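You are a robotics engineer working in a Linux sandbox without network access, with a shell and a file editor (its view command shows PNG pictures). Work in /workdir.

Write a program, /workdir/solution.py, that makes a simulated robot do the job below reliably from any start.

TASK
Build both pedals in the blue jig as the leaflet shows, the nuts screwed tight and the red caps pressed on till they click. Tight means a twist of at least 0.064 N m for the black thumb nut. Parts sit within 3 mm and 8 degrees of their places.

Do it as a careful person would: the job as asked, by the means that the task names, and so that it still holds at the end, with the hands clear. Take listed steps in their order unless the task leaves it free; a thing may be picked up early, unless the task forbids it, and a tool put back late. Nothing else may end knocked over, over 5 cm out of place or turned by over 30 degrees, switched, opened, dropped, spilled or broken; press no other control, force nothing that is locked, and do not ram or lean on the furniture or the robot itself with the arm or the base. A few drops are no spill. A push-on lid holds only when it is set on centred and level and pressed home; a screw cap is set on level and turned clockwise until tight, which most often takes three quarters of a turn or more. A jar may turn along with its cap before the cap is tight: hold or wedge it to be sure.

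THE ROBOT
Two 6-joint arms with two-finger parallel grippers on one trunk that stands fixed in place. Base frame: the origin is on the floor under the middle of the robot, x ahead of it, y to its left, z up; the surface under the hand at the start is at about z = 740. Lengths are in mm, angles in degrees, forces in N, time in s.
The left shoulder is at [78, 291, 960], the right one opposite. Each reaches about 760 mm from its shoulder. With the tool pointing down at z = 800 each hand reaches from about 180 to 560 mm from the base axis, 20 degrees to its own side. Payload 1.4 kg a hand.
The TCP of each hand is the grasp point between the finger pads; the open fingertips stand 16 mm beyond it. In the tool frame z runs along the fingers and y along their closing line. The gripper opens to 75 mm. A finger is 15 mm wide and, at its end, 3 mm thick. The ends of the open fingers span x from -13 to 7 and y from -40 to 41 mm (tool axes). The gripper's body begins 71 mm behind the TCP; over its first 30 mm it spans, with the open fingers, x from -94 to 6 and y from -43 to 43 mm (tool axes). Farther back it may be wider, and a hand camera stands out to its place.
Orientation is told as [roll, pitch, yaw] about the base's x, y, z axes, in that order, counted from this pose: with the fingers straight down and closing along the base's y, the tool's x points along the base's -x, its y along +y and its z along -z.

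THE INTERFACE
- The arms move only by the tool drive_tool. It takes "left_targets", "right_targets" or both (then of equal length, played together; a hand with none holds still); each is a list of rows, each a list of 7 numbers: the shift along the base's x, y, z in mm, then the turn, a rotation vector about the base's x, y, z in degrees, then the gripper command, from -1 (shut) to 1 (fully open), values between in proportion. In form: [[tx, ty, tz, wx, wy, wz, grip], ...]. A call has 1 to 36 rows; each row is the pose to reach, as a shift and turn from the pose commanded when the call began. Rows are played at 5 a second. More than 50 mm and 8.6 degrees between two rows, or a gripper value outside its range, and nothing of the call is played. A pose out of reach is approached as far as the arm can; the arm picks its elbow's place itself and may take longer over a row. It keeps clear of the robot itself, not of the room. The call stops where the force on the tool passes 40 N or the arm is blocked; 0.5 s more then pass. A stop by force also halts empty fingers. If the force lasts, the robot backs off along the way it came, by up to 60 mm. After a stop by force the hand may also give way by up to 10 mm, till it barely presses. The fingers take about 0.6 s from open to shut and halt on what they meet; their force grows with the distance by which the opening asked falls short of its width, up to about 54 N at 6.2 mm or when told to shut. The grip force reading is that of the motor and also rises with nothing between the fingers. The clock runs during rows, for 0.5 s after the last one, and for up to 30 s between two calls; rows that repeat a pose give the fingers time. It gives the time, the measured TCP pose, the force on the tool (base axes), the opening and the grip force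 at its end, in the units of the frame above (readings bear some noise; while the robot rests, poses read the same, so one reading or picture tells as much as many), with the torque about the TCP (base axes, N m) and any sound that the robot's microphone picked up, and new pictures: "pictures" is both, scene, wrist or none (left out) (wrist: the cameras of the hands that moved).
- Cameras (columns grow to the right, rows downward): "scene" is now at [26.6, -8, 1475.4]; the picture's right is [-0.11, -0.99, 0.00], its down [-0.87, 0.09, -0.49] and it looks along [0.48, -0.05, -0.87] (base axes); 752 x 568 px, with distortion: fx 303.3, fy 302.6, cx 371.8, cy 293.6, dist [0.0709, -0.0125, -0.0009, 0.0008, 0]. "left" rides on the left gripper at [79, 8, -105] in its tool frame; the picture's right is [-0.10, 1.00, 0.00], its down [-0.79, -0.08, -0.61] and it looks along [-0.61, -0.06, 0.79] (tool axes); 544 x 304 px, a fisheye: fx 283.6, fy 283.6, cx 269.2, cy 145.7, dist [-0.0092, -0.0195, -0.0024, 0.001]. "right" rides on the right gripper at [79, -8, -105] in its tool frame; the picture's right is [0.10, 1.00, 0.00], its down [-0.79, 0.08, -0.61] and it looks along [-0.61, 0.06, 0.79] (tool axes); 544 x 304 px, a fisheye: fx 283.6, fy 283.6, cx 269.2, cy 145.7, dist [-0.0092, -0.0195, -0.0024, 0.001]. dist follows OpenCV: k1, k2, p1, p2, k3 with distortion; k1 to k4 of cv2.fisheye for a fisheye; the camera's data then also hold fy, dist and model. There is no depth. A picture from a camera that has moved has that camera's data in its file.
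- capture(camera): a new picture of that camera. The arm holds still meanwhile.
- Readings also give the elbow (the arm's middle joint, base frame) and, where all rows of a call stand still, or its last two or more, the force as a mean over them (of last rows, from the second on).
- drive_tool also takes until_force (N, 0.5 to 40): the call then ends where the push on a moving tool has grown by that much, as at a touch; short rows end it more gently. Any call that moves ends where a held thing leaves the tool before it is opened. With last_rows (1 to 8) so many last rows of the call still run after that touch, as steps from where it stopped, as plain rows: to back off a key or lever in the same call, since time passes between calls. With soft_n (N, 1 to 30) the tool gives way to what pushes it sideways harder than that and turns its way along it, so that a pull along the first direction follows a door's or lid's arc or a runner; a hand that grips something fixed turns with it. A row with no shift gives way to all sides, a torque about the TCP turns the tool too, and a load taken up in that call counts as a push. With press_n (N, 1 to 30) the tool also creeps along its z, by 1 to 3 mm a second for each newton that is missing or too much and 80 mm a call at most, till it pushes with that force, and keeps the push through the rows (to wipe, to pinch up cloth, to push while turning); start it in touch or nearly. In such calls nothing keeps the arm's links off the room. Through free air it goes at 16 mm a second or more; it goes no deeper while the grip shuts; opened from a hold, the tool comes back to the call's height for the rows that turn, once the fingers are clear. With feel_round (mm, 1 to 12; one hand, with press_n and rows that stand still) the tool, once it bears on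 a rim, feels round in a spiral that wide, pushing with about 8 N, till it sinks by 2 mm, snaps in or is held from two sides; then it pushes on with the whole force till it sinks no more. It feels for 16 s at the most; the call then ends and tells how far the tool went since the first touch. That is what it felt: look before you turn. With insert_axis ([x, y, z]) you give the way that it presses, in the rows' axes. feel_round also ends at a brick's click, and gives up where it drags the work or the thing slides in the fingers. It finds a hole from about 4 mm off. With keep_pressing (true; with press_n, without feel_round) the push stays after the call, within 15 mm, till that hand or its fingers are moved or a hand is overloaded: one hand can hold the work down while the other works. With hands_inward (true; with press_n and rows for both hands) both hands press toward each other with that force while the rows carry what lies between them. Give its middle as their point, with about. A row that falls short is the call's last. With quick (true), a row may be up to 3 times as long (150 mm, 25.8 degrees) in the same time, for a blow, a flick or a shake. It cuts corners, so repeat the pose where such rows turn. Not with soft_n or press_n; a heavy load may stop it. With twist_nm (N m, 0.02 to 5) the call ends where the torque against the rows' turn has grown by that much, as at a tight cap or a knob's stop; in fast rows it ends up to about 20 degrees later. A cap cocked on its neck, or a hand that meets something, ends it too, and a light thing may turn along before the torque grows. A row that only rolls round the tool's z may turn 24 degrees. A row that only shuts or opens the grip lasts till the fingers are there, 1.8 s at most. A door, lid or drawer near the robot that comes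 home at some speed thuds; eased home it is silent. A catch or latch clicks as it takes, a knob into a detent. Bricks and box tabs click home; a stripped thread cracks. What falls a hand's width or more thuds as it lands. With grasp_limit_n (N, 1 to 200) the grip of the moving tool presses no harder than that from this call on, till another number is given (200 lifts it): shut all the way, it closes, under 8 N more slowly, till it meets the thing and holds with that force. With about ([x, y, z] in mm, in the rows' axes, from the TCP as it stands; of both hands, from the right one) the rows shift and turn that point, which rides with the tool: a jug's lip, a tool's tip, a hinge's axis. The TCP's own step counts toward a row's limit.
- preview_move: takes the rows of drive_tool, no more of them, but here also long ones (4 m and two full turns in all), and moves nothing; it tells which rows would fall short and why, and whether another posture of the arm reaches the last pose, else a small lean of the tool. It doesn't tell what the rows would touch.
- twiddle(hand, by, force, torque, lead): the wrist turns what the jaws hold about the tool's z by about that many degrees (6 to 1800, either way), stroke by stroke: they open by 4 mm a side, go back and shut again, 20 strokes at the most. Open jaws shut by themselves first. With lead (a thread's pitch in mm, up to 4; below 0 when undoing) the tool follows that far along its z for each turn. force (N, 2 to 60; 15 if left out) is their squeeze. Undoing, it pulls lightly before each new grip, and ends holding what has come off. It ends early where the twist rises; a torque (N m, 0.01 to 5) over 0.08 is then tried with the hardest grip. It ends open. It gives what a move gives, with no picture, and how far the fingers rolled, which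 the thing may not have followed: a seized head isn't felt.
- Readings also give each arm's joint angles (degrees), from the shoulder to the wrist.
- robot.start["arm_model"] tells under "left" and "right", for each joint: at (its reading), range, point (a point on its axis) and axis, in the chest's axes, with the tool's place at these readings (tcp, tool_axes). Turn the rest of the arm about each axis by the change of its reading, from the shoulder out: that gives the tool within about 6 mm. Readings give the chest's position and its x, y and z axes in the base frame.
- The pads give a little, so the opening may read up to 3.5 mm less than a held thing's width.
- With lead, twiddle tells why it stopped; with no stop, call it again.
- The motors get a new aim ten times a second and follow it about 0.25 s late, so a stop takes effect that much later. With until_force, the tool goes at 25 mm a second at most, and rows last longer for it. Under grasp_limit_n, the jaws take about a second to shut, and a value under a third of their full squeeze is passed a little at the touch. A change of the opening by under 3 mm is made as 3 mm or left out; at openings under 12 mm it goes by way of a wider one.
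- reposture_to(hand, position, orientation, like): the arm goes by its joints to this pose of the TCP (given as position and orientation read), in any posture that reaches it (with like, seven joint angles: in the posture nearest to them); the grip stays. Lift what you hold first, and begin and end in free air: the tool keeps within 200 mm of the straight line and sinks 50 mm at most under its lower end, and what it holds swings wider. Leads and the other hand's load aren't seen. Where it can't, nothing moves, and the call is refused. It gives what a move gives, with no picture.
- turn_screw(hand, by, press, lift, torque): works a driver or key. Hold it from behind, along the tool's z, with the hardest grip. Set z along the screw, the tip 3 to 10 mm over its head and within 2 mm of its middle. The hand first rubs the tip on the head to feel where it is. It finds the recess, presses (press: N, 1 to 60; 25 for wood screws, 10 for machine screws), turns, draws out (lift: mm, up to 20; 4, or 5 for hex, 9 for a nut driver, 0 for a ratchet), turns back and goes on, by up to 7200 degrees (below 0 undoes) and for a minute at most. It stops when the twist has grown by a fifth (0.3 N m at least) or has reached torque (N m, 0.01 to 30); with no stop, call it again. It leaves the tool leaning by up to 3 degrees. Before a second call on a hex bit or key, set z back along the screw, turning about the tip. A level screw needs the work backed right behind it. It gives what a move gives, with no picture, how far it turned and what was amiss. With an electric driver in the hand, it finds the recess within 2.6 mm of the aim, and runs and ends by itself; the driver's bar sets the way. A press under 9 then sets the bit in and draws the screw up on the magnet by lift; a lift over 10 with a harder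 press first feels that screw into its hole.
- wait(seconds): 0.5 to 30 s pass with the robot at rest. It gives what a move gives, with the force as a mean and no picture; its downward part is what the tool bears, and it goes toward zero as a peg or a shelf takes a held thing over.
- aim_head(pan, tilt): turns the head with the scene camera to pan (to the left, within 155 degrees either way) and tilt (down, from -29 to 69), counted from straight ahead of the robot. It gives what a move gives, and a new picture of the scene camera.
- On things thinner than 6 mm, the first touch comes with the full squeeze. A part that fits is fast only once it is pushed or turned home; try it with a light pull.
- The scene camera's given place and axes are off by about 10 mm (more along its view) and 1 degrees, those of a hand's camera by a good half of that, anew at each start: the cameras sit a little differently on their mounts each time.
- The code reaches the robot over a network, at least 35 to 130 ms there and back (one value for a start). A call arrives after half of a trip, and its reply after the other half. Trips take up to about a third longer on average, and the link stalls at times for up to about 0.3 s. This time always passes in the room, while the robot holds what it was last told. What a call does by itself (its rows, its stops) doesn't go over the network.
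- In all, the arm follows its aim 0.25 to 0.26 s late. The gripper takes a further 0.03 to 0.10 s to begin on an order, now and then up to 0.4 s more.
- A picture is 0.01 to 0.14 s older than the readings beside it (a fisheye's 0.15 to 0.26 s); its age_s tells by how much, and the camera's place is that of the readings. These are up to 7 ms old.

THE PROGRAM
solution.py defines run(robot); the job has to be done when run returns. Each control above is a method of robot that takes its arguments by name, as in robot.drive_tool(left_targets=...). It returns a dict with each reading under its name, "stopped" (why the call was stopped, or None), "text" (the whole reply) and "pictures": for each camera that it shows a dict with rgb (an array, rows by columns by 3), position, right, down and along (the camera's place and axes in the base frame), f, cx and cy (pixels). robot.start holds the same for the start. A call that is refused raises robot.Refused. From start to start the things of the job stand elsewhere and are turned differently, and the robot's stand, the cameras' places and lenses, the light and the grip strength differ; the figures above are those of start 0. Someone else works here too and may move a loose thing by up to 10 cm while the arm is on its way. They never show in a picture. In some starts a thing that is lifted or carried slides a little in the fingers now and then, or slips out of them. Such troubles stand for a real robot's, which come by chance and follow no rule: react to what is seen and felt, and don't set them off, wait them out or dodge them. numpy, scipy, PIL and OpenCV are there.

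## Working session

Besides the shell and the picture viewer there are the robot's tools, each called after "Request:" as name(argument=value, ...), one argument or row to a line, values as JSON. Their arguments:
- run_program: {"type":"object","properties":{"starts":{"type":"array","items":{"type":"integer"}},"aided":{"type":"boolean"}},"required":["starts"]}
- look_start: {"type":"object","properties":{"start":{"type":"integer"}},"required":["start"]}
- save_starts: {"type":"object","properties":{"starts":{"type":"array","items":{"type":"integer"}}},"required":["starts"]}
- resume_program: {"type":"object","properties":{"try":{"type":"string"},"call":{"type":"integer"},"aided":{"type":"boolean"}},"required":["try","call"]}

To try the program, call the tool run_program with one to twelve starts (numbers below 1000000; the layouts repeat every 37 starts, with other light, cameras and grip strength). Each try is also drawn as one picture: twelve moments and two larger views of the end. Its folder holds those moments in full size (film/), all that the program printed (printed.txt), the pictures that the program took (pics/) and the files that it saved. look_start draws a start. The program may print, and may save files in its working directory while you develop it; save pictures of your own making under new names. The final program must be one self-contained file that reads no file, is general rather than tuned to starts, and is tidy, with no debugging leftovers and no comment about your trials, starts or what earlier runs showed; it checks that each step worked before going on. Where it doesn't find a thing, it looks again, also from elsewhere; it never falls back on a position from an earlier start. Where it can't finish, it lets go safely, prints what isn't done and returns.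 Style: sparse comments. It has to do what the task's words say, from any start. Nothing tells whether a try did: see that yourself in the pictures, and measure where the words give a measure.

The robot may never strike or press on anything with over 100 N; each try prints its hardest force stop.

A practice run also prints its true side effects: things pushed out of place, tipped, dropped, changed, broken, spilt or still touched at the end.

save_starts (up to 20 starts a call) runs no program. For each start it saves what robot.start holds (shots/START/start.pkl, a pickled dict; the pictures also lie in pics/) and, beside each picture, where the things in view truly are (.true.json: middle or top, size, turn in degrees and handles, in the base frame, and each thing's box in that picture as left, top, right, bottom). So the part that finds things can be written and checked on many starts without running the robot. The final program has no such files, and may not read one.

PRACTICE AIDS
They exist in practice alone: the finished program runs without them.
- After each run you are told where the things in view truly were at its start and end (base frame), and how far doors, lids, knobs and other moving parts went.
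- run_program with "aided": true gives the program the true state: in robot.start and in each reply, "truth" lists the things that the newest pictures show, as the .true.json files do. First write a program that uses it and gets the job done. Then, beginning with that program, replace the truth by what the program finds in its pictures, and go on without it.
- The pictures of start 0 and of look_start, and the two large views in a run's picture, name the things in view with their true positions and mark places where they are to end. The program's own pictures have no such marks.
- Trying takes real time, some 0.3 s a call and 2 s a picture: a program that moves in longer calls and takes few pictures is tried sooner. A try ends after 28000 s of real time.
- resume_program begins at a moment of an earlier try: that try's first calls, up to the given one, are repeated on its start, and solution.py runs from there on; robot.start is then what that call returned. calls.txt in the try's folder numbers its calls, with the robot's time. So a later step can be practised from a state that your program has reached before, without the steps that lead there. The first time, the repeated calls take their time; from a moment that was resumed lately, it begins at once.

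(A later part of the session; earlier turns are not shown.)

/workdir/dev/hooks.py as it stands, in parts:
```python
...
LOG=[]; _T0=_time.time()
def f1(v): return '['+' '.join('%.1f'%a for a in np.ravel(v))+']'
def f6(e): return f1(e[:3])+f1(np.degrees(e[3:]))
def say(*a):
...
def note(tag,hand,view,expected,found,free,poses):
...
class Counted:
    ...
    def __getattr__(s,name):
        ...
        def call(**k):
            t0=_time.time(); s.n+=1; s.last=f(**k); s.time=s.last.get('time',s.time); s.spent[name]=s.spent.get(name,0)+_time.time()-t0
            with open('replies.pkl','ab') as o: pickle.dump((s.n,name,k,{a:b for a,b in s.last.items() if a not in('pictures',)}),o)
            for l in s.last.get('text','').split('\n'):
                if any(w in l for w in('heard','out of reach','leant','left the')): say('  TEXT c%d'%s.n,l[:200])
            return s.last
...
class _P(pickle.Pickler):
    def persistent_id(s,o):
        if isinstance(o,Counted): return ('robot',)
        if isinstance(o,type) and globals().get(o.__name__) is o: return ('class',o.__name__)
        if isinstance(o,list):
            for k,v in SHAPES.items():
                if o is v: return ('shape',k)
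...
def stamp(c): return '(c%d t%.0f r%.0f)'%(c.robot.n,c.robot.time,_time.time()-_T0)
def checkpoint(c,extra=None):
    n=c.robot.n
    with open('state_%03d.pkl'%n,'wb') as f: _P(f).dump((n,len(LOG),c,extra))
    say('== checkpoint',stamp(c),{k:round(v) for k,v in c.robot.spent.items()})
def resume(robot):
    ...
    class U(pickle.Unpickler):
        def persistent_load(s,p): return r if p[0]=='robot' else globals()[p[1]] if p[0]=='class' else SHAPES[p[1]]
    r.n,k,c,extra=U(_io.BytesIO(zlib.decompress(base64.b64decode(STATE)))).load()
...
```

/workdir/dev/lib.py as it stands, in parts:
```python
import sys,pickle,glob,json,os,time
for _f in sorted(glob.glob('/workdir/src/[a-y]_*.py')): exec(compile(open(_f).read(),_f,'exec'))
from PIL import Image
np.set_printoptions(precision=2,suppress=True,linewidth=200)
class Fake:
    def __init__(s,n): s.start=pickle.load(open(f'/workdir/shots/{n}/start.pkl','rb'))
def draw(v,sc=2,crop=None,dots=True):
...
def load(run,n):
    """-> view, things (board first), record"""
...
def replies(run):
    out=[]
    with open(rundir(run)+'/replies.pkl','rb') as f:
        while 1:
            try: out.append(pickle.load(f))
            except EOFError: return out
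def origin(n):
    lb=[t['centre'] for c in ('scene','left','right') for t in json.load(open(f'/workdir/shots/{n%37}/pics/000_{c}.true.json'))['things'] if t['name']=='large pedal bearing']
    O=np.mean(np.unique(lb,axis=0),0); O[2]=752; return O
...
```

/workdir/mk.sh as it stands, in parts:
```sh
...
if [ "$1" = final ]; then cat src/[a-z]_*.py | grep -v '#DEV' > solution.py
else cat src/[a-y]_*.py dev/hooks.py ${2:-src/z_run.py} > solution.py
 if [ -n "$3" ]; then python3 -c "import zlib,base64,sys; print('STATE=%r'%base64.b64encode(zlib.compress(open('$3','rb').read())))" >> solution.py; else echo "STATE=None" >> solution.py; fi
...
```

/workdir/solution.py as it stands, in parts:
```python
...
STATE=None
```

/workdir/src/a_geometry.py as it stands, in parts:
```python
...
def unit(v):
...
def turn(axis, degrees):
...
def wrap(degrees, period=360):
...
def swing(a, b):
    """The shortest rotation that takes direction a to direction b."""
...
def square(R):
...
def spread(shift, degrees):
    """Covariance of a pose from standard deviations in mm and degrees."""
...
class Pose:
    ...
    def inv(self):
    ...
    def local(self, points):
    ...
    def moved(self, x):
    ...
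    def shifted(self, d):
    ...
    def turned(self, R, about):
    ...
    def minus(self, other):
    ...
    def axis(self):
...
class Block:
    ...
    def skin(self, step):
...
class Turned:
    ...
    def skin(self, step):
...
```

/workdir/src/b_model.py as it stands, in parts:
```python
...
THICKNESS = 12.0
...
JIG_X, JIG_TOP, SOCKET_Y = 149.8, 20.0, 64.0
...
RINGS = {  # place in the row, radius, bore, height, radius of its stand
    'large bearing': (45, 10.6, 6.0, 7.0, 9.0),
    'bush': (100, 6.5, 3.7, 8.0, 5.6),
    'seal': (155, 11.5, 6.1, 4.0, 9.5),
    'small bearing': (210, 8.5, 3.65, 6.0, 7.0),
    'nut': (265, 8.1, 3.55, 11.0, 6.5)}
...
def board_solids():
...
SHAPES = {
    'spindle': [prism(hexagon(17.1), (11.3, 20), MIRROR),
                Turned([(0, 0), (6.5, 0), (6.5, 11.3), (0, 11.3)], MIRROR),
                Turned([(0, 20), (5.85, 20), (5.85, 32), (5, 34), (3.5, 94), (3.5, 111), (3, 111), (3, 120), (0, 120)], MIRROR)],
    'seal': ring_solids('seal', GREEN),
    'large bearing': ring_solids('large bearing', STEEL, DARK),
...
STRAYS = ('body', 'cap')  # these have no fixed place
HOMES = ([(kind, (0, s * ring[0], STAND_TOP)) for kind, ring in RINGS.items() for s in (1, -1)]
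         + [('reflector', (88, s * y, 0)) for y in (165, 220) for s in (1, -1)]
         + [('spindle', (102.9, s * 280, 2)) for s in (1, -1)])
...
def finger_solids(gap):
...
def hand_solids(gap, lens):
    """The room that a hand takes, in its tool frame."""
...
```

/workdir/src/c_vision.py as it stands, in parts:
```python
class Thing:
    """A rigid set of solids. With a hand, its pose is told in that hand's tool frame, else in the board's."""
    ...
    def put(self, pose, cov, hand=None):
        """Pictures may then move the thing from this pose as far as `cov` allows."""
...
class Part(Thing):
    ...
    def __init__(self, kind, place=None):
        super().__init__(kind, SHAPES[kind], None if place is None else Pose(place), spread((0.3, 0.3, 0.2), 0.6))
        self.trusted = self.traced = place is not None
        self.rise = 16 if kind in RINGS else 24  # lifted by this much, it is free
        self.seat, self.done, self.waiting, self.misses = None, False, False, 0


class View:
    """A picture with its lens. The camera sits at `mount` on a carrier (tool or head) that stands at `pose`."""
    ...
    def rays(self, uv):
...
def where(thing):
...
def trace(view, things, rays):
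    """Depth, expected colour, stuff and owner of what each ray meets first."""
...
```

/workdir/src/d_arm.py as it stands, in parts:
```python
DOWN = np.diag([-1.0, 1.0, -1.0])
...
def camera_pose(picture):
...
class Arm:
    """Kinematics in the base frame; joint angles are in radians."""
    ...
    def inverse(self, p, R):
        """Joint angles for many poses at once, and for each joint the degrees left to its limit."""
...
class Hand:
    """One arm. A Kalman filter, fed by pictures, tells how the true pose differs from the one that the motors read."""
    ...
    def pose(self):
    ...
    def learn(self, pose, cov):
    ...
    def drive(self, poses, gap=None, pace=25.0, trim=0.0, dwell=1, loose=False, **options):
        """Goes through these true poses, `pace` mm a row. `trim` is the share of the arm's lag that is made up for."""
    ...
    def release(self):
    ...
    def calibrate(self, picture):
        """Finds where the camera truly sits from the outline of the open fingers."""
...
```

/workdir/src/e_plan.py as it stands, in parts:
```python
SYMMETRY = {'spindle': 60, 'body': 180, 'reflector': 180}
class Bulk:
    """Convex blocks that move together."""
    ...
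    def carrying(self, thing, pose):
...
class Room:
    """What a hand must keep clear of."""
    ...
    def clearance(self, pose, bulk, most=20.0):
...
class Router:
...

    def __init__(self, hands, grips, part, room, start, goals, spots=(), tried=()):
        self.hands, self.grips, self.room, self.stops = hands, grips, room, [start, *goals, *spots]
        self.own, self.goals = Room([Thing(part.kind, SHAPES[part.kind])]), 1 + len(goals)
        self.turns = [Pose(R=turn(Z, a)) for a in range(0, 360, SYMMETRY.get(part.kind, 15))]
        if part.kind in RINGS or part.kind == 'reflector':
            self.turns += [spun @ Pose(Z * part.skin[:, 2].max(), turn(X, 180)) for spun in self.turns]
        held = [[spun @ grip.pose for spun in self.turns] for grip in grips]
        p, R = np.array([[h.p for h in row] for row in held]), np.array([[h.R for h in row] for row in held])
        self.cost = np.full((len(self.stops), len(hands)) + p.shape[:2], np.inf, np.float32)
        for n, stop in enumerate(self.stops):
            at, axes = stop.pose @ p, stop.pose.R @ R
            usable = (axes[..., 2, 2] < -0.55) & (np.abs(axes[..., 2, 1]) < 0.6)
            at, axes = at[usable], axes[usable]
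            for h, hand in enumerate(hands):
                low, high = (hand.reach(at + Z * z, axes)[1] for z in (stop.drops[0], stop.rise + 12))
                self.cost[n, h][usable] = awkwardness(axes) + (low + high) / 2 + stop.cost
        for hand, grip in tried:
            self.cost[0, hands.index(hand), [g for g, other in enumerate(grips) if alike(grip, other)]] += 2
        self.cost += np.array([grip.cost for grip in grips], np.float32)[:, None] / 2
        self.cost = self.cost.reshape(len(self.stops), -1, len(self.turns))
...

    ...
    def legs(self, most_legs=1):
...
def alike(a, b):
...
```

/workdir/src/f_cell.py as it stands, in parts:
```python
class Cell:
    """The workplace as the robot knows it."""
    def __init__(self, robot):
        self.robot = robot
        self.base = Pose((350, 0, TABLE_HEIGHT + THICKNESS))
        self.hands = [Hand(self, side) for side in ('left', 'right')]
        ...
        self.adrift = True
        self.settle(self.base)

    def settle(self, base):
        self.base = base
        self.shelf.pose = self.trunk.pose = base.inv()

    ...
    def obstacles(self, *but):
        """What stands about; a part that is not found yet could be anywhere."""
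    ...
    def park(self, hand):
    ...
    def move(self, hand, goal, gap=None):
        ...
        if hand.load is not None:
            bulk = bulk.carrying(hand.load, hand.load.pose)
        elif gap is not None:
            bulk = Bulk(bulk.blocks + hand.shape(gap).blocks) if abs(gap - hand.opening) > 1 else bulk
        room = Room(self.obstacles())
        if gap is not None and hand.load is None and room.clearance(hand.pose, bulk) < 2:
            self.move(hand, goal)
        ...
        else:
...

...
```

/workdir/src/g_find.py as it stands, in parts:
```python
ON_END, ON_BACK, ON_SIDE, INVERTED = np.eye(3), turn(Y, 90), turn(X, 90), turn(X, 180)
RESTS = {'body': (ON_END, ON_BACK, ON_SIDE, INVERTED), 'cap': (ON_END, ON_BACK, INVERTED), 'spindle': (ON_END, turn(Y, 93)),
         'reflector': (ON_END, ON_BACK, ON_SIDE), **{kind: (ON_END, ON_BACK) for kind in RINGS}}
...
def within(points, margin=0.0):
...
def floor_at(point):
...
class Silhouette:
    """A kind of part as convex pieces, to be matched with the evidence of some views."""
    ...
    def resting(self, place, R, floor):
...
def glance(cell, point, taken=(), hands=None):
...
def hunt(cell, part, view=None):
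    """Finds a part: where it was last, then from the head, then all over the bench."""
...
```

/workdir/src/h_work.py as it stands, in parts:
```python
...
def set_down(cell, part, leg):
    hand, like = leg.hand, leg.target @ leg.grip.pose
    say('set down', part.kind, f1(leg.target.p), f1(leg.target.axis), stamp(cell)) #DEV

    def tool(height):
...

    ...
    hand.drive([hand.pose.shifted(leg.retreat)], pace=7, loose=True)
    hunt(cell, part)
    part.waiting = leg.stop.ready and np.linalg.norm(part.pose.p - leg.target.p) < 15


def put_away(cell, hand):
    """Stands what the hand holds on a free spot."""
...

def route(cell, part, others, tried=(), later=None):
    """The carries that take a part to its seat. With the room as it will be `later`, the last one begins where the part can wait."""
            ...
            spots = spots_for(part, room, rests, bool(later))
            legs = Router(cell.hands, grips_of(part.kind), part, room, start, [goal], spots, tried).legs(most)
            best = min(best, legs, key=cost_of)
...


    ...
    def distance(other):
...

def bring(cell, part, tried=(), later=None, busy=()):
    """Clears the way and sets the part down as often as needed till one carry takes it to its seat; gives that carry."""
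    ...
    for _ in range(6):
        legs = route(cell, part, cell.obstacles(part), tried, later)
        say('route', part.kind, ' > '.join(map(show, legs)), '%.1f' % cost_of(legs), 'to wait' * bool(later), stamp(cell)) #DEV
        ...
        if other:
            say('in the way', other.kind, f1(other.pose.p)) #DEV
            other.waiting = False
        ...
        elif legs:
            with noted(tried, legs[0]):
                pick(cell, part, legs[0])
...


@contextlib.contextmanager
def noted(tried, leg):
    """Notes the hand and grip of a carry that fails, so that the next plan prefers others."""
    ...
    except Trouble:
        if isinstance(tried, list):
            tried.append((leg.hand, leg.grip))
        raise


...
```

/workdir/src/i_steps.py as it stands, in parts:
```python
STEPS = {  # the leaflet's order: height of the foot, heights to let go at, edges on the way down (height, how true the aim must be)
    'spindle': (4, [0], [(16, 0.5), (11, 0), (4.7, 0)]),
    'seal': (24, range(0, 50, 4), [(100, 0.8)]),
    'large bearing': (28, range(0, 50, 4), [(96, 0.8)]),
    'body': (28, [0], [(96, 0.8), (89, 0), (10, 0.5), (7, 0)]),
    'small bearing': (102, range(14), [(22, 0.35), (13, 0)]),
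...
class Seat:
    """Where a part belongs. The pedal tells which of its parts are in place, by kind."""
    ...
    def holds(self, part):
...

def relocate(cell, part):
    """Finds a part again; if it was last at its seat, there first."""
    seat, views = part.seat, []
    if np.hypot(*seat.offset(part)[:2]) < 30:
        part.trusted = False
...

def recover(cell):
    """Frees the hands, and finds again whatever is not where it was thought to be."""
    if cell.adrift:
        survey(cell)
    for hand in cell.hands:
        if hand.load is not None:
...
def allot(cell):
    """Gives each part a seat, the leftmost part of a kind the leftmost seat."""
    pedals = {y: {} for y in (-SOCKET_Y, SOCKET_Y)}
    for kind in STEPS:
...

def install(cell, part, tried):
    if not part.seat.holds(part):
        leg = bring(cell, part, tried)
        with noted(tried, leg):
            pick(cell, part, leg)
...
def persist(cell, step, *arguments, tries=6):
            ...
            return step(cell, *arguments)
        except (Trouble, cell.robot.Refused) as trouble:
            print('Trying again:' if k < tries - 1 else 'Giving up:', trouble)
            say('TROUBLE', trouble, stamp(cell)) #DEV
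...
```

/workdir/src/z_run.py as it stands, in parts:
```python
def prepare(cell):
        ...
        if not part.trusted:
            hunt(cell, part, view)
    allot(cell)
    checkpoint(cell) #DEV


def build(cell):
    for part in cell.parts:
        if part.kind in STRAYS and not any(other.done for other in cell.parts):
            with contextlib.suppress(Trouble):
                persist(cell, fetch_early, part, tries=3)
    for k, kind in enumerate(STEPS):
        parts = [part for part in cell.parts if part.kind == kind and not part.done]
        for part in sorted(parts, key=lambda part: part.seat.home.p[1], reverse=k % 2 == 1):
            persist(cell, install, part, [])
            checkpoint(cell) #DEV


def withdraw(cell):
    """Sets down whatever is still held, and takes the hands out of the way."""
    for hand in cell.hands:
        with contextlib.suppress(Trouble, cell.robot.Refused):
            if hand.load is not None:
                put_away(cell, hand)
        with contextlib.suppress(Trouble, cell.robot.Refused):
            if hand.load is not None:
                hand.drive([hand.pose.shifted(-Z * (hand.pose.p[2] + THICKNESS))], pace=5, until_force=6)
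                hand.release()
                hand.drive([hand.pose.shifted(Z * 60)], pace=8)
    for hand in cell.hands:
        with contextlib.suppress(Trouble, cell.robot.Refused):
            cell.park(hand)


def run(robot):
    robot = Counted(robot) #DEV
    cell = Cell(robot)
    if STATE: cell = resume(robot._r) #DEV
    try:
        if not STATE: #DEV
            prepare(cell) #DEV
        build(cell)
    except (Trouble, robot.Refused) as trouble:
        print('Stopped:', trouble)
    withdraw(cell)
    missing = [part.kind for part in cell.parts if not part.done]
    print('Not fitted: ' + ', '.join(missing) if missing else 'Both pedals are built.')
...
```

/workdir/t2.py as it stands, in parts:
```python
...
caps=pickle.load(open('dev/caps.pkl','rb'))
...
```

```bash
cd /workdir && cat t2.py && cat tab2.py && ls shots/0 shots/0/pics && python3 -c "
import pickle
s=pickle.load(open('shots/0/start.pkl','rb'))
print(list(s.keys()))
c=pickle.load(open('dev/caps.pkl','rb'))
print(type(c)); print(list(c.items())[:3] if isinstance(c,dict) else c[:3])
" && python3 -c "
import json
d=json.load(open('/workdir/shots/2/pics/000_scene.true.json'))
print(d.keys())
for t in d['things']: print(t)
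" | cut -c1-260 | head -30
```

```text
exec(open('dev/lib.py').read())
SPOTS=[(x,s*y) for x,y in ((50,0),(55,70),(55,125),(45,190),(45,250),(150,165),(175,265)) for s in (1,-1) if y or s>0]
def spots(c,th,room):
    sh=Silhouette(th.kind,[],[]); out=[]
    for place in SPOTS:
        for rest,yaws,cost in ((ON_END,range(0,SYMMETRY.get(th.kind,1),30),0),(ON_BACK,range(0,360,30),1),(ON_SIDE,range(0,360,30)if th.kind=='body' else [],2)):
            for yaw in yaws:
                pose=sh.resting(np.array(place),turn(Z,yaw)@rest,0)
                local=pose.local(room.points[room.points[:,2]>1])
                local=local[np.linalg.norm(local-sh.middle,axis=1)<sh.radius+12]
                if not len(local) or min(s.distance(local).min() for s in th.solids)>10: out.append(Stop(pose,10,(0,),cost))
    return out
def rl(R): return round(np.degrees(np.arcsin(R[2,1]))),round(np.degrees(np.arccos(-R[2,2])))
def show(legs): return ' > '.join('%s %s%s%s g%s d%.0f %s'%(l.hand.side[0],hd((l.source@l.grip.pose).R),rl((l.source@l.grip.pose).R),hd((l.target@l.grip.pose).R),f1(l.grip.point[1:]),l.grip.pose.local(l.grip.point)[2],f1(l.target.p[:2]) if l is not legs[-1] else '') for l in legs)+(' cost %.1f'%legs[0].cost if legs else 'NONE')
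caps=pickle.load(open('dev/caps.pkl','rb'))
for n in map(int,sys.argv[1:]):
    c=Cell(Fake(n)); c.settle(Pose(origin(n)))
    todo=[]
    for (p,yaw,tilt) in true_bodies(n):
        if tilt<20 and p[0]<200: continue
        for flip in ((0,180) if tilt>20 else (0,)):
            R=turn(Z,yaw+90+flip)@turn(Y,tilt if tilt>20 else 0)
            if n==15 and p[1]>0: R=turn(Z,yaw+flip+90)@turn(X,90); p=np.array((216,143,31.))
            todo.append(Thing('body',SHAPES['body'],Pose(p-R@(0,0,40),R)))
    for p,ax in caps.get(n,[]):
        if 210<p[0]<300:
            for s in (1,-1):
                R=swing(Z,s*ax) if abs(ax[2])<.5 else np.eye(3)
                todo.append(Thing('cap',SHAPES['cap'],Pose(p-R@(0,0,13.5),R)))
    for th in todo:
            t0=time.time(); room=Room(c.obstacles())
            goal=[Stop(Pose((JIG_X,64*s,28 if th.kind=='body' else 104)),100 if th.kind=='body' else 28) for s in (1,-1)]
            r=Router(c,th,c.obstacles(),Stop(th.pose,15),goal,spots(c,th,room)); t1=time.time(); legs=r.legs(3)
            print(n,th.kind,f1(th.pose@(0,0,40 if th.kind=='body' else 13.5)),'ax',f1(th.pose.R[:2,2]),show(legs),'%.0f+%.0fs'%(t1-t0,time.time()-t1),len(r.grips),flush=True)
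import json,pickle,sys,os
import numpy as np
for s in range(37):
    th={}
    for c in ['scene','left','right']:
        for t in json.load(open(f'shots/{s}/pics/000_{c}.true.json'))['things']:
            th[(t['name'],tuple(t['centre']))]=t
    st=pickle.load(open(f'shots/{s}/start.pkl','rb'))
    lb=[k[1] for k in th if k[0]=='large pedal bearing']
    o=np.mean(lb,0)
    print(s,'origin',o[:2],len(th),'bodies',[(tuple(int(x) for x in np.array(k[1])-[o[0],o[1],0]),int(v['yaw']),v['tilt'],v['foot_top_z']) for k,v in sorted(th.items()) if k[0]=='pedal body'], [ (k[0],k[1],v['yaw'],v['tilt']) for k,v in th.items() if k[0]!='pedal body' and (v['tilt'] or v['yaw']!=-90)])
shots/0:
pics
start.pkl

shots/0/pics:
000_left.json
000_left.png
000_left.true.json
000_right.json
000_right.png
000_right.true.json
000_scene.json
000_scene.png
000_scene.true.json
['stopped', 'text', 'time', 'left_position', 'left_orientation', 'left_contact_force', 'left_moment', 'left_finger_gap', 'left_grip_force', 'left_joint angles', 'left_elbow', 'right_position', 'right_orientation', 'right_contact_force', 'right_moment', 'right_finger_gap', 'right_grip_force', 'right_joint angles', 'right_elbow', 'chest position', 'chest axes', 'head pan, tilt', 'pictures', 'arm_model']
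<class 'dict'>
[(0, [(array([ -77. , -260.4,    1. ]), array([-1.0000000e+00,  1.2246468e-16,  6.1232340e-17]))]), (2, [(array([203. , 192.8,   1. ]), array([-9.78147601e-01, -2.07911691e-01,  6.12323400e-17])), (array([249. , -33.2,   1. ]), array([-1.04528463e-01,  9.94521895e-01,  6.12323400e-17]))]), (3, [(array([ 193. , -310. ,    1.5]), array([0., 0., 1.])), (array([ 83.8, 126. ,  13.5]), array([0., 0., 1.]))])]
dict_keys(['time_s', 'things'])
{'name': 'pedal spindle', 'centre': [535.0, 355.0, 814.0], 'size': [20.0, 17.0, 120.0], 'yaw': -90.0, 'tilt': 0, 'foot_top_z': [754.0, 874.0]}
{'name': 'green shaft seal', 'centre': [432.0, 230.0, 764.0], 'size': [23.0, 23.0, 4.0], 'yaw': -90.0, 'tilt': 0, 'foot_top_z': [762.0, 766.0], 'box': [335, 228, 343, 236]}
{'name': 'large pedal bearing', 'centre': [432.0, 120.0, 765.0], 'size': [21.0, 21.0, 7.0], 'yaw': -90.0, 'tilt': 0, 'foot_top_z': [762.0, 769.0], 'box': [373, 239, 381, 248]}
{'name': 'pedal body', 'centre': [711.0, 370.0, 754.0], 'size': [87.0, 26.0, 80.0], 'yaw': -90.0, 'tilt': 89, 'foot_top_z': [739.0, 768.0], 'box': [319, 135, 345, 158]}
{'name': 'small pedal bearing', 'centre': [432.0, 285.0, 765.0], 'size': [17.0, 17.0, 6.0], 'yaw': -90.0, 'tilt': 0, 'foot_top_z': [762.0, 768.0], 'box': [317, 222, 323, 229]}
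{'name': 'brass bush', 'centre': [432.0, 175.0, 766.0], 'size': [13.0, 13.0, 8.0], 'yaw': -90.0, 'tilt': 0, 'foot_top_z': [762.0, 770.0], 'box': [356, 234, 361, 240]}
{'name': 'amber reflector', 'centre': [520.0, 240.0, 782.0], 'size': [7.0, 14.0, 60.0], 'yaw': -90.0, 'tilt': 0, 'foot_top_z': [752.0, 812.0], 'box': [344, 192, 349, 206]}
{'name': 'amber reflector', 'centre': [520.0, 295.0, 782.0], 'size': [7.0, 14.0, 60.0], 'yaw': -90.0, 'tilt': 0, 'foot_top_z': [752.0, 812.0], 'box': [325, 186, 330, 197]}
{'name': 'pedal spindle', 'centre': [535.0, -205.0, 814.0], 'size': [20.0, 17.0, 120.0], 'yaw': -90.0, 'tilt': 0, 'foot_top_z': [754.0, 874.0], 'box': [501, 222, 527, 250]}
{'name': 'green shaft seal', 'centre': [432.0, -80.0, 764.0], 'size': [23.0, 23.0, 4.0], 'yaw': -90.0, 'tilt': 0, 'foot_top_z': [762.0, 766.0], 'box': [446, 262, 455, 270]}
{'name': 'large pedal bearing', 'centre': [432.0, 30.0, 765.0], 'size': [21.0, 21.0, 7.0], 'yaw': -90.0, 'tilt': 0, 'foot_top_z': [762.0, 769.0], 'box': [406, 249, 414, 257]}
{'name': 'pedal body', 'centre': [360.0, -174.0, 780.0], 'size': [87.0, 26.0, 80.0], 'yaw': 70.0, 'tilt': 0, 'foot_top_z': [740.0, 820.0], 'box': [461, 282, 505, 317]}
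{'name': 'small pedal bearing', 'centre': [432.0, -135.0, 765.0], 'size': [17.0, 17.0, 6.0], 'yaw': -90.0, 'tilt': 0, 'foot_top_z': [762.0, 768.0], 'box': [467, 268, 475, 275]}
{'name': 'brass bush', 'centre': [432.0, -25.0, 766.0], 'size': [13.0, 13.0, 8.0], 'yaw': -90.0, 'tilt': 0, 'foot_top_z': [762.0, 770.0], 'box': [427, 256, 433, 262]}
{'name': 'amber reflector', 'centre': [520.0, -90.0, 782.0], 'size': [7.0, 14.0, 60.0], 'yaw': -90.0, 'tilt': 0, 'foot_top_z': [752.0, 812.0], 'box': [459, 227, 468, 241]}
{'name': 'amber reflector', 'centre': [520.0, -145.0, 782.0], 'size': [7.0, 14.0, 60.0], 'yaw': -90.0, 'tilt': 0, 'foot_top_z': [752.0, 812.0], 'box': [480, 233, 490, 247]}
```

```bash
cd /workdir && python3 - <<'EOF'
import re
def sub(f,a,b,n=1):
    s=open(f).read(); assert s.count(a)>=1,(f,a); s=s.replace(a,b) if n==0 else s.replace(a,b,n); open(f,'w').write(s)
open('src/z_run.py','w').write('''

def build(cell):
    if not cell.parts[0].seat: #DEV
     persist(cell, allot) #DEV
     checkpoint(cell) #DEV
    if False: #DEV
     pass #DEV
    for part in cell.parts:
        if part.kind in STRAYS:
            if any(other.done for other in cell.parts): break #DEV
            with contextlib.suppress(Trouble):
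                persist(cell, fetch_early, part, tries=3)
    for k, kind in enumerate(STEPS):
        parts = [part for part in cell.parts if part.kind == kind]
        for part in sorted(parts, key=lambda part: part.seat.home.p[1], reverse=k % 2 == 1):
            if part.done: continue #DEV
            persist(cell, install, part)
            checkpoint(cell) #DEV


def withdraw(cell):
    """Sets down whatever is still held, and takes the hands out of the way."""
    for hand in cell.hands:
        with contextlib.suppress(*cell.mishaps):
            if hand.load is not None:
                put_away(cell, hand)
        with contextlib.suppress(*cell.mishaps):
            if hand.load is not None:
                hand.drive([hand.pose.shifted(-Z * (hand.pose.p[2] + THICKNESS))], pace=5, until_force=6)
                hand.release()
                hand.drive([hand.pose.shifted(Z * 60)], pace=8)
    for hand in cell.hands:
        with contextlib.suppress(*cell.mishaps):
            cell.park(hand)


def run(robot):
    robot = Counted(robot) #DEV
    cell = Cell(robot)
    if STATE: cell = resume(robot._r) #DEV
    try:
        build(cell)
    except Trouble as trouble:
        print('Stopped:', trouble)
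    finally:
        withdraw(cell)
    missing = [part.kind for part in cell.parts if not part.done]
    print('Not fitted: ' + ', '.join(missing) if missing else 'Both pedals are built.')
    say('END', missing, stamp(cell)) #DEV
''')
sub('src/z_run.py','''    if not cell.parts[0].seat: #DEV
     persist(cell, allot) #DEV
     checkpoint(cell) #DEV
    if False: #DEV
     pass #DEV
''','''    persist(cell, allot)
    checkpoint(cell) #DEV
''')
sub('src/i_steps.py','''    pedals = {y: {} for y''','''    if cell.parts[0].seat: return #DEV
    pedals = {y: {} for y''')
sub('src/i_steps.py','''def relocate(cell, part):
    """Finds a part again; if it was last at its seat, there first."""
    seat, views = part.seat, []
    if np.hypot''','''def relocate(cell, part, view=None):
    """Finds a part again; if it was last at its seat, there first."""
    seat, views = part.seat, []
    if seat and np.hypot''')
sub('src/i_steps.py','''                return
    hunt(cell, part)


def recover''','''                return
    hunt(cell, part, view)


def recover''')
sub('src/i_steps.py','''    if cell.adrift:
        survey(cell)
    for hand''','''    view = survey(cell) if cell.adrift else None
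    for hand''')
sub('src/i_steps.py','''            relocate(cell, part)


def survey''','''            relocate(cell, part, view)


def survey''')
sub('src/i_steps.py','''def install(cell, part, tried):
    if not part.seat.holds(part):
        leg = bring(cell, part, tried)
        with noted(tried, leg):''','''def install(cell, part):
    if not part.seat.holds(part):
        leg = bring(cell, part)
        with noted(part, leg):''')
sub('src/i_steps.py','''        except (Trouble, cell.robot.Refused) as trouble:
''','''        except cell.mishaps as trouble:
            if not isinstance(trouble, Trouble): import traceback; say(traceback.format_exc()) #DEV
''')
sub('src/h_work.py','def route(cell, part, others, tried=(), later=None):','def route(cell, part, others, later=None):')
sub('src/h_work.py','[goal], spots, tried).legs(most)','[goal], spots).legs(most)')
sub('src/h_work.py','def bring(cell, part, tried=(), later=None, busy=()):','def bring(cell, part, later=None, busy=()):')
sub('src/h_work.py','cell.obstacles(part), tried, later)','cell.obstacles(part), later)')
sub('src/h_work.py','with noted(tried, legs[0]):','with noted(part, legs[0]):')
sub('src/h_work.py','def noted(tried, leg):','def noted(part, leg):')
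sub('src/h_work.py','''        if isinstance(tried, list):
            tried.append((leg.hand, leg.grip))
''','''        part.tried.append((leg.hand, leg.grip))
''')
sub('src/e_plan.py','goals, spots=(), tried=()):','goals, spots=()):')
sub('src/e_plan.py','for hand, grip in tried:\n            self.cost[0, hands.index(hand), [g for g, other in enumerate(grips) if alike(grip, other)]] += 2',
 'for (h, hand), (g, grip) in itertools.product(enumerate(hands), enumerate(grips)):\n            self.cost[0, h, g] += 2 * sum(used is hand and alike(grip, other) for used, other in part.tried)')
sub('src/c_vision.py','''        self.seat, self.done, self.waiting, self.misses = None, False, False, 0
''','''        self.seat, self.done, self.waiting, self.misses, self.tried = None, False, False, 0, []
''')
sub('src/f_cell.py','''        self.robot = robot
''','''        self.robot, self.mishaps = robot, (Trouble, robot.Refused, ValueError)
''')
sub('src/f_cell.py','''        self.settle(self.base)

''','''        self.settle(self.base)
        for hand in self.hands:
            hand.calibrate(robot.start['pictures'][hand.side])

''')
sub('src/f_cell.py','''            bulk = bulk.carrying(hand.load, hand.load.pose)
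''','''            bulk, gap = bulk.carrying(hand.load, hand.load.pose), None
''')
sub('src/f_cell.py','if gap is not None and hand.load is None and room','if gap is not None and room')
sub('dev/hooks.py',"        if isinstance(o,Counted): return ('robot',)\n","        if isinstance(o,Counted): return ('robot',)\n        if isinstance(o,type) and o.__name__=='Refused': return ('refused',)\n")
sub('dev/hooks.py',"return r if p[0]=='robot' else","return r if p[0]=='robot' else robot.Refused if p[0]=='refused' else")
sub('dev/lib.py',"class Fake:\n","def say(*a): pass\ndef note(*a): pass\ndef stamp(*a): return ''\nclass Fake:\n    class Refused(Exception): pass\n")
EOF
./mk.sh dev && python3 -c "
import pickle
c=pickle.load(open('dev/caps.pkl','rb'))
import numpy as np
np.set_printoptions(precision=1,suppress=True)
for k in range(37): print(k,c.get(k))
s=pickle.load(open('shots/0/start.pkl','rb'))
print({k:(v if k!='rgb' else v.shape) for k,v in s['pictures']['scene'].items()})
" | sed 's/array//g'; grep -h STOP runs/01[0-6]*/log.txt | sort | uniq -c | sort -rn | head
```

```text
2179 solution.py
0 [(([ -77. , -260.4,    1. ]), ([-1.,  0.,  0.]))]
1 None
2 [(([203. , 192.8,   1. ]), ([-1. , -0.2,  0. ])), (([249. , -33.2,   1. ]), ([-0.1,  1. ,  0. ]))]
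3 [(([ 193. , -310. ,    1.5]), ([0., 0., 1.])), (([ 83.8, 126. ,  13.5]), ([0., 0., 1.]))]
4 None
5 [(([309. , 275.6,   1. ]), ([-0.7, -0.7,  0. ])), (([ -61. , -276.4,    1.5]), ([ 0., -0., -1.]))]
6 None
7 [(([ 135.4, -348. ,    1. ]), ([ 0.1, -1. ,  0. ])), (([ 81.4, 108. ,  13.5]), ([0., 0., 1.]))]
8 [(([152.6, 287.2,  13.5]), ([ 0., -0., -1.])), (([235.4, -28.4,   1. ]), ([-0.1, -1. ,  0. ]))]
9 [(([127. , 194.8,  13. ]), ([0.8, 0.6, 0. ])), (([  90.2, -356.4,    1.5]), ([0., 0., 1.]))]
10 [(([245.8,  99.2,   1.5]), ([0., 0., 1.])), (([  38.6, -263.2,   13.5]), ([0., 0., 1.]))]
11 [(([237., 230.,   1.]), ([-0.3,  1. ,  0. ])), (([ -87. , -134. ,    1.5]), ([ 0., -0., -1.]))]
12 None
13 [(([141. , 293.2,  13. ]), ([ 0.7, -0.7,  0. ])), (([ 61. , -66. ,  13.5]), ([0., 0., 1.]))]
14 [(([  15.4, -339.2,    1. ]), ([-0.3, -1. ,  0. ])), (([ 65.4, 302.4,   1.5]), ([0., 0., 1.]))]
15 [(([239.,  40.,   1.]), ([-1. ,  0.2,  0. ])), (([ 140.6, -185.2,   13.5]), ([0., 0., 1.]))]
16 [(([ 159. , -172.8,   13.5]), ([ 0., -0., -1.])), (([119.8, 219.2,  13.5]), ([ 0., -0., -1.]))]
17 [(([ -73. , -310. ,    1.5]), ([ 0., -0., -1.])), (([189.8, 173.6,  13.5]), ([0., 0., 1.]))]
18 [(([  73.8, -330. ,    1.5]), ([0., 0., 1.]))]
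19 [(([ -55.8, -331.2,    1.5]), ([0., 0., 1.])), (([50.6, 52. , 13.5]), ([0., 0., 1.]))]
20 None
21 None
22 [(([  33.8, -338. ,    1. ]), ([-0.3, -1. ,  0. ])), (([32.6, 84. , 13.5]), ([0., 0., 1.]))]
23 [(([ -48.6, -338. ,    1.5]), ([0., 0., 1.])), (([369. , 145.6,   1. ]), ([-0.8,  0.6,  0. ])), (([331.4, 206.8,   1. ]), ([0.5, 0.9, 0. ]))]
24 [(([ -78.6, -268.8,    1.5]), ([0., 0., 1.])), (([ 40.6, 314.8,   1.5]), ([0., 0., 1.]))]
25 [(([243., -44.,   1.]), ([ 1. , -0.2,  0. ])), (([239. ,  77.6,   1. ]), ([ 0.1, -1. ,  0. ]))]
26 [(([38.6, 34. , 13.5]), ([ 0., -0., -1.]))]
27 None
28 None
29 [(([ -67. , -224.4,    1.5]), ([0., 0., 1.]))]
30 [(([ 129.8, -218.4,   13. ]), ([1., 0., 0.])), (([ 39. , 132.4,  13.5]), ([ 0., -0., -1.]))]
31 [(([  -1.8, -335.6,    1. ]), ([-0.3,  1. ,  0. ])), (([ 43. , 144. ,  13.5]), ([0., 0., 1.]))]
32 [(([ -58.6, -175.2,    1. ]), ([-1.,  0.,  0.])), (([235.8, 130.4,   1. ]), ([-0.1,  1. ,  0. ])), (([312.2, 220. ,   1. ]), ([-0.9,  0.4,  0. ]))]
33 None
34 [(([ -72.6, -108.4,    1.5]), ([0., 0., 1.]))]
35 [(([231. ,  90. ,  13.5]), ([0., 0., 1.])), (([ 237., -184.,    1.]), ([0.3, 1. , 0. ]))]
36 [(([  41.4, -150. ,   13.5]), ([ 0., -0., -1.]))]
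{'position': ([  26.6,   -8. , 1475.4]), 'right': ([-0.1, -1. ,  0. ]), 'down': ([-0.9,  0.1, -0.5]), 'along': ([ 0.5, -0.1, -0.9]), 'f': 303.3, 'cx': 371.8, 'cy': 293.6, 'fy': 302.6, 'dist': ([ 0.1, -0. , -0. ,  0. ,  0. ]), 'model': 'radial', 'age_s': 0.039, 'rgb': (568, 752, 3)}
```

```bash
cd /workdir && ls runs && python3 - <<'EOF'
exec(open('dev/lib.py').read())
import collections
c=collections.Counter()
for d in sorted(glob.glob('runs/01*')):
    if os.path.exists(d+'/replies.pkl'):
        for n,name,k,r in replies(d[5:]):
            if r.get('stopped'): c[r['stopped'][:160]]+=1
            if r.get('heard'): c['HEARD '+repr(r['heard'])]+=1
for k,v in c.most_common(20): print(v,k)
EOF
```

```text
002_start1
004_start0
005_start10
005_start15
005_start16
005_start2
005_start26
005_start3
005_start7
005_start8
006_start0
006_start4
007_start0
008_start0
009_start0
010_start0
011_start0
012_start0
012_start32
013_start0
014_start0
015_start0
016_start0
017_start0
017_start10
017_start11
017_start14
017_start15
017_start16
017_start2
017_start25
017_start3
017_start32
017_start7
017_start8
018_start32
2 stopped in row 3 (right hand): the torque grew by the amount asked; the commanded pose is now the measured one
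1 stopped in row 11 (right hand): the torque grew by the amount asked; the commanded pose is now the measured one
1 HEARD 'snap'
1 stopped in row 2 (right hand): the arm was blocked; the commanded pose is now the measured one
```

```bash
cd /workdir && mkdir -p off && cat > dev/sim.py <<'EOF'
# offline harness: python3 dev/sim.py stub|render start [faults]
import sys,os,pickle,json,time,glob,shutil
mode,N=sys.argv[1],int(sys.argv[2]); FAULT=sys.argv[3] if len(sys.argv)>3 else ''
d='/workdir/off/%s_%d%s'%(mode,N,FAULT); shutil.rmtree(d,ignore_errors=True); os.makedirs(d); os.chdir(d)
for _f in sorted(glob.glob('/workdir/src/[a-y]_*.py'))+['/workdir/dev/hooks.py','/workdir/src/z_run.py']: exec(compile(open(_f).read(),_f,'exec'))
STATE=None
from scipy.spatial.transform import Rotation as Rot
rng=np.random.default_rng(N)
def truths(n): return [t for c in ('scene','left','right') for t in json.load(open(f'/workdir/shots/{n%37}/pics/000_{c}.true.json'))['things']]
O=np.mean(np.unique([t['centre'] for t in truths(N) if t['name']=='large pedal bearing'],axis=0),0); O[2]=752
BASE=Pose(O)
def world():
    W=[Thing(k,SHAPES[k],Pose(p)) for k,p in HOMES]
    for c,t in {tuple(t['centre']):t for t in truths(N) if t['name']=='pedal body'}.items():
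        p=np.array(c)-O; yaw,tilt=t['yaw'],t['tilt']; flip=180*rng.integers(2)
        R=turn(Z,yaw+90+flip)@turn(Y,tilt if tilt>20 else 0)
        if N%37==15 and p[1]>0: R=turn(Z,yaw+flip+90)@turn(X,90); p=np.array((216,143,31.))
        W.append(Thing('body',SHAPES['body'],Pose(p-R@(0,0,40),R)))
    caps=pickle.load(open('/workdir/dev/caps.pkl','rb')).get(N%37,[])[:2]
    for kind,count in (('body',2-sum(w.kind=='body' for w in W)),('cap',2)):
      for k in range(count):
        if kind=='cap' and k<len(caps):
            p,ax=caps[k]; R=swing(Z,ax*rng.choice((1,-1))) if abs(ax[2])<.5 else np.eye(3)
            W.append(Thing('cap',SHAPES['cap'],Pose(p-R@(0,0,13.5),R)))
        else:
            W.append(Thing(kind,SHAPES[kind])); scatter(W[-1],W)
    return W
def scatter(w,W,near=None,rest=None):
    sh=Silhouette(w.kind,[],[]); pts=np.vstack([o.pose@o.skin for o in W if o is not w]+[BOARD.skin[BOARD.skin[:,2]>1]])
    for _ in range(5000):
        p=rng.uniform((-70,-340),(200,340)) if near is None else near[:2]+rng.uniform(-70,70,2)
        pose=sh.resting(p,turn(Z,rng.uniform(0,360))@(np.eye(3) if rest is None else rest),floor_at(p)); s=pose@w.skin
        if len({floor_at(q) for q in s})==1 and floor_at(p)<5 and within(s).all() and np.linalg.norm(pts-pose@sh.middle,axis=1).min()>sh.radius*.9+8: w.pose=pose; return
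    raise SystemExit('no scatter')
BOARD=Thing('board',board_solids()); W=world()
for w in W: w.holder=None; w.fine=np.vstack([s.skin(1.0) for s in w.solids]); w.at=None
WORST={}
class Robot:
    class Refused(Exception): pass
    def __init__(s):
        s.start=pickle.load(open(f'/workdir/shots/{N%37}/start.pkl','rb')); s.t=0; s.cmd={}; s.read={}; s.gap={}; s.mount={}; s.arm={}; s.held={}; s.bulk={}; s.picks=0; s.room=None
        chest=Pose(s.start['chest position'],square(np.array(s.start['chest axes']).T))
        for h in ('left','right'):
            r,p,y=s.start[h+'_orientation']; s.cmd[h]=s.read[h]=Pose(s.start[h+'_position'],turn(Z,y)@turn(Y,p)@turn(X,r)@DOWN); s.gap[h]=75.; s.held[h]=None
            s.mount[h]=s.cmd[h].inv()@camera_pose(s.start['pictures'][h]); s.arm[h]=Arm(s.start['arm_model'][h],chest)
    def true(s,h): return BASE.inv()@s.read[h]
    def reply(s,stopped=None,heard=None,pictures={}):
        r=dict(stopped=stopped,text='',time=s.t,pictures=pictures,heard=heard)
        for h in s.cmd:
            r[h+'_position']=s.read[h].p.copy(); r[h+'_orientation']=Rot.from_matrix(s.read[h].R@DOWN).as_euler('xyz',degrees=True)
            r[h+'_finger_gap']=s.gap[h]; r[h+'_contact_force']=np.zeros(3); r[h+'_moment']=np.zeros(3)
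        return r
    def seat(s,w):
        mid=w.pose@w.skin.mean(0)
        for y in ([a+b for a in (64,-64) for b in (36.9,-36.9)] if w.kind=='reflector' else (64,-64)):
            if np.hypot(mid[0]-JIG_X,mid[1]-y)<2.5 and abs(w.pose.axis[2])>.99 and mid[2]-w.skin.mean(0)[2]<STEPS[w.kind][0]+STEPS[w.kind][2][0][0]: return y,mid[2]-w.skin.mean(0)[2]-STEPS[w.kind][0]
    def let_go(s,h):
        w=s.held[h]; s.held[h]=None; s.room=None; seat=s.seat(w)
        if seat:
            if w.at is None: w.at={'nut':5.8,'cap':3.5}.get(w.kind,0)
            w.pose=Pose((JIG_X,seat[0],STEPS[w.kind][0]+w.at))
        else:
            rest=max(RESTS[w.kind]+((INVERTED,) if w.kind in RINGS else ()),key=lambda R:max(abs(R[2]@w.pose.R[2]) if abs(R[2,2])<.5 else R[2]@w.pose.R[2],-1))
            up=w.pose.R[2]; want=rest[2]*(np.sign(rest[2]@up) if abs(rest[2,2])<.5 else 1)
            if w.kind not in SYMMETRY and abs(up[2])<.7: want=unit(up*(1,1,0))
            mid=w.pose@w.skin.mean(0); w.pose=w.pose.turned(swing(w.pose.R@want,Z),mid); drop=(w.pose@w.skin)[:,2].min()-floor_at(mid); w.pose=w.pose.shifted(-Z*drop)
            say('    WORLD let go',w.kind,f1(w.pose.p),'drop %.1f'%drop)
    def drive_tool(s,left_targets=None,right_targets=None,**o):
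        h='left' if left_targets else 'right'; rows=left_targets or right_targets; origin=s.cmd[h]; last=np.zeros(6); stopped=heard=None
        if not 1<=len(rows)<=36: raise s.Refused('rows')
        for row in rows:
            x=np.r_[row[:3],np.radians(row[3:6])]; step=Pose().moved(x).minus(Pose().moved(last)); last=x
            if np.linalg.norm(step[:3])>50 or np.degrees(np.linalg.norm(step[3:]))>8.6 or not np.isfinite(row).all(): raise s.Refused('step too long %s'%f6(step))
        for row in rows:
            s.t+=.2; before=s.true(h); s.cmd[h]=s.read[h]=origin.moved(np.r_[row[:3],np.radians(row[3:6])]); ask=(row[6]+1)*37.5
            room=s.arm[h].inverse(s.cmd[h].p[None],s.cmd[h].R[None])[1]
            if room.min()<0: say('    WORLD out of reach',h,f1(room))
            w=s.held[h]
            if w is not None and ask>s.gap[h]+1: s.let_go(h); w=None
            if w is None:
                s.gap[h]=ask
                if ask<1:
                    for c in W:
                        q=s.true(h).local(c.pose@c.fine); q=q[(np.abs(q[:,0])<6.3)&(q[:,2]<14)&(q[:,2]>-13)&(np.abs(q[:,1])<s.was+2)]
                        if len(q):
                            w=s.held[h]=c; s.gap[h]=np.ptp(q[:,1])-.7; c.rel=(s.true(h).inv()@c.pose).shifted(-Y*(q[:,1].max()+q[:,1].min())/2*(c.at is None)); s.room=None; s.carried=0
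                            if c.at is None: s.picks+=1
                            break
                else: s.was=ask/2
            if w is not None:
                w.pose=s.true(h)@w.rel; seat=s.seat(w); s.carried+=1
                if seat:
                    floor=w.at if w.at is not None else {'nut':5.8,'cap':3.5}.get(w.kind,0)
                    if w.kind=='nut' and seat[1]<floor+.5:
                        floor=w.at=floor+wrap(s.true(h).yaw-before.yaw)/360*0+(-wrap((before@Pose(R=DOWN)).yaw-(s.true(h)@Pose(R=DOWN)).yaw)/360)
                        if floor<0: floor=w.at=0; stopped='stopped: the torque grew by the amount asked'
                    if w.kind=='cap' and seat[1]<floor-2.5 and floor: floor=w.at=0; heard='snap'
                    if seat[1]<floor: s.read[h]=s.read[h].shifted(Z*(floor-seat[1])); w.pose=s.true(h)@w.rel
                elif w.at is None:
                    low=(w.pose@w.skin)[:,2].min()-floor_at(w.pose@w.skin.mean(0))
                    if low<0 and s.carried>8: s.read[h]=s.read[h].shifted(-Z*low); w.pose=s.true(h)@w.rel
                    if s.carried==12 and 'slide' in FAULT and s.picks%3==0: w.rel=w.rel.turned(turn(Y,rng.uniform(-8,8)),Z*7).shifted(Z*rng.uniform(0,3)); say('    WORLD slide')
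                    if s.carried==16 and 'drop' in FAULT and s.picks%5==1:
                        s.held[h]=None; s.gap[h]=0; s.room=None; scatter(w,W,w.pose.p,RESTS[w.kind][-1] if w.kind not in RINGS else None); say('    WORLD drop',w.kind,f1(w.pose.p),f1(w.pose.axis)); w=None
            if mode=='stub':
                s.room=s.room or Room([BOARD]+[c for c in W if c not in s.held.values()])
                g=round(s.gap[h]); s.bulk[h,g]=s.bulk.get((h,g)) or Bulk(hand_solids(g,s.mount[h]))
                gap=s.room.clearance(s.true(h),s.bulk[h,g],5)
                if gap<0.3: say('    WORLD collision %.1f'%gap,h,f1(s.true(h).p))
                if w is not None and not s.seat(w) and s.carried>14:
                    q=w.pose.local(s.room.points); q=q[np.linalg.norm(q-w.skin.mean(0),axis=1)<70]
                    if len(q) and min(so.distance(q).min() for so in w.solids)<-.5: say('    WORLD load collision',w.kind,f1(w.pose.p))
            if stopped: s.cmd[h]=s.read[h]; break
        s.t+=.6
        if 'move' in FAULT and s.t>getattr(s,'next',90):
            s.next=s.t+200; w=rng.choice([w for w in W if w.at is None and w.kind in STRAYS and w not in s.held.values()] or [None])
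            if w: scatter(w,W,w.pose.p); s.room=None; say('    WORLD moved',w.kind,f1(w.pose.p))
        return s.reply(stopped,heard)
    def wait(s,seconds): s.t+=seconds; return s.reply()
    def shot(s,name,cam):
        p=dict(s.start['pictures'][name]); c=BASE@cam; p.update(position=c.p,right=c.R[:,0],down=c.R[:,1],along=c.R[:,2]); s.t+=.3
        if mode=='render':
            v=View(p,cam); things=[BOARD]+W
            for h in s.cmd: things.append(Thing('f',finger_solids(s.gap[h]),s.true(h)))
            uv=np.stack(np.meshgrid(*(np.arange(n,dtype=float) for n in v.size)),-1).reshape(-1,2)
            col=np.mean([trace(v,things,v.rays(uv+o))[1] for o in ((-.25,-.25),(.25,.25))],0).reshape(v.rgb.shape)
            p['rgb']=np.clip(cv2.GaussianBlur(col,(0,0),.6)+rng.normal(0,2,col.shape),0,255).astype(np.uint8)
        return s.reply(pictures={name:p})
    def capture(s,camera): return s.shot(camera,s.true(camera)@s.mount[camera])
    def aim_head(s,pan,tilt): return s.shot('scene',BASE.inv()@camera_pose(s.start['pictures']['scene']))
ROBOT=Robot()
Hand.calibrate=lambda s,p:1
def checkpoint(c,extra=None): say('== checkpoint',stamp(c))
if mode=='stub':
    def twin(part): return min((w for w in W if w.kind==part.kind),key=lambda w:np.linalg.norm(w.pose@w.skin.mean(0)-where(part)@part.skin.mean(0)))
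    def off(w,part): return np.linalg.norm(w.pose@w.skin.mean(0)-where(part)@part.skin.mean(0))
    class V: pass
    def look(cell,hand,*free,learn=True):
        cell.robot.capture(camera=hand.side); v=V(); v.pose=ROBOT.true(hand.side); v.camera=v.pose@hand.mount; v.good=v.fisheye=True
        if learn: hand.learn(v.pose,spread(.2,.06)/2)
        for part in free:
            w=twin(part); part.shown=50; part.found=0.8 if off(w,part)<6 else 0
            if part.found and not part.done:
                pose=w.pose if part.hand is None else v.pose.inv()@w.pose; mid=part.pose@part.skin.mean(0)
                part.pose=part.pose.turned(swing(part.pose.axis,pose.axis*np.sign(pose.axis@part.pose.axis)),mid).shifted(pose@w.skin.mean(0)-mid)
        LOG.append(0); return v
    Cell.look=look
    def follow(*a): pass
    def overview(cell):
        for hand in cell.hands: cell.park(hand)
        return BASE,None
    def hunt(cell,part,view=None):
        part.trusted=False
        w=min((w for w in W if w.kind==part.kind and all(not o.trusted or o.kind!=w.kind or off(w,o)>8 for o in cell.parts)),key=lambda w:off(w,part))
        mid=w.pose@w.skin.mean(0); views=[]
        for k in range(2): views.append(glance(cell,np.r_[mid[:2],floor_at(mid)+10],views))
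        pose=Pose(w.pose.p) if w.pose.axis[2]>.997 and w.kind not in SYMMETRY else w.pose
        part.put(pose,spread(1,1)); part.trusted,part.traced,part.misses,part.rise=True,True,0,24
    def find(seat,cell,part,view):
        w=twin(part) ; part.trusted=np.linalg.norm((w.pose.p-seat.home.p)[:2])<2; part.rise=seat.edges[0][0]+8
        if part.trusted: part.put(w.pose,spread(.5,1.5))
        return part.trusted
    Seat.find=find
t0=time.process_time()
run(ROBOT)
log=open('log.txt').read()
print(mode,N,FAULT,'placed',sum(w.at==0 for w in W),'of',len(W),'sim t %.0f cpu %.0f looks %d'%(ROBOT.t,time.process_time()-t0,len(LOG)),{k:log.count(k) for k in ('TROUBLE','WORLD coll','WORLD load','out of reach','set down','in the way','Traceback') if k in log})
EOF
export OMP_NUM_THREADS=1; time python3 dev/sim.py stub 1 2>&1 | tail -30
```

```text
Trying again: the nut does not get tight
Trying again: the nut does not get tight
Trying again: the nut does not get tight
Trying again: the nut does not get tight
Trying again: the nut does not get tight
Giving up: the nut does not get tight
Stopped: a step failed 6 times
Not fitted: nut, nut, reflector, reflector, reflector, reflector, cap, cap
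stub 1  placed 12 of 20 sim t 564 cpu 29 looks 101 {'TROUBLE': 6, 'WORLD coll': 52, 'out of reach': 6}
real	0m29.624s
user	0m29.317s
sys	0m0.136s
```

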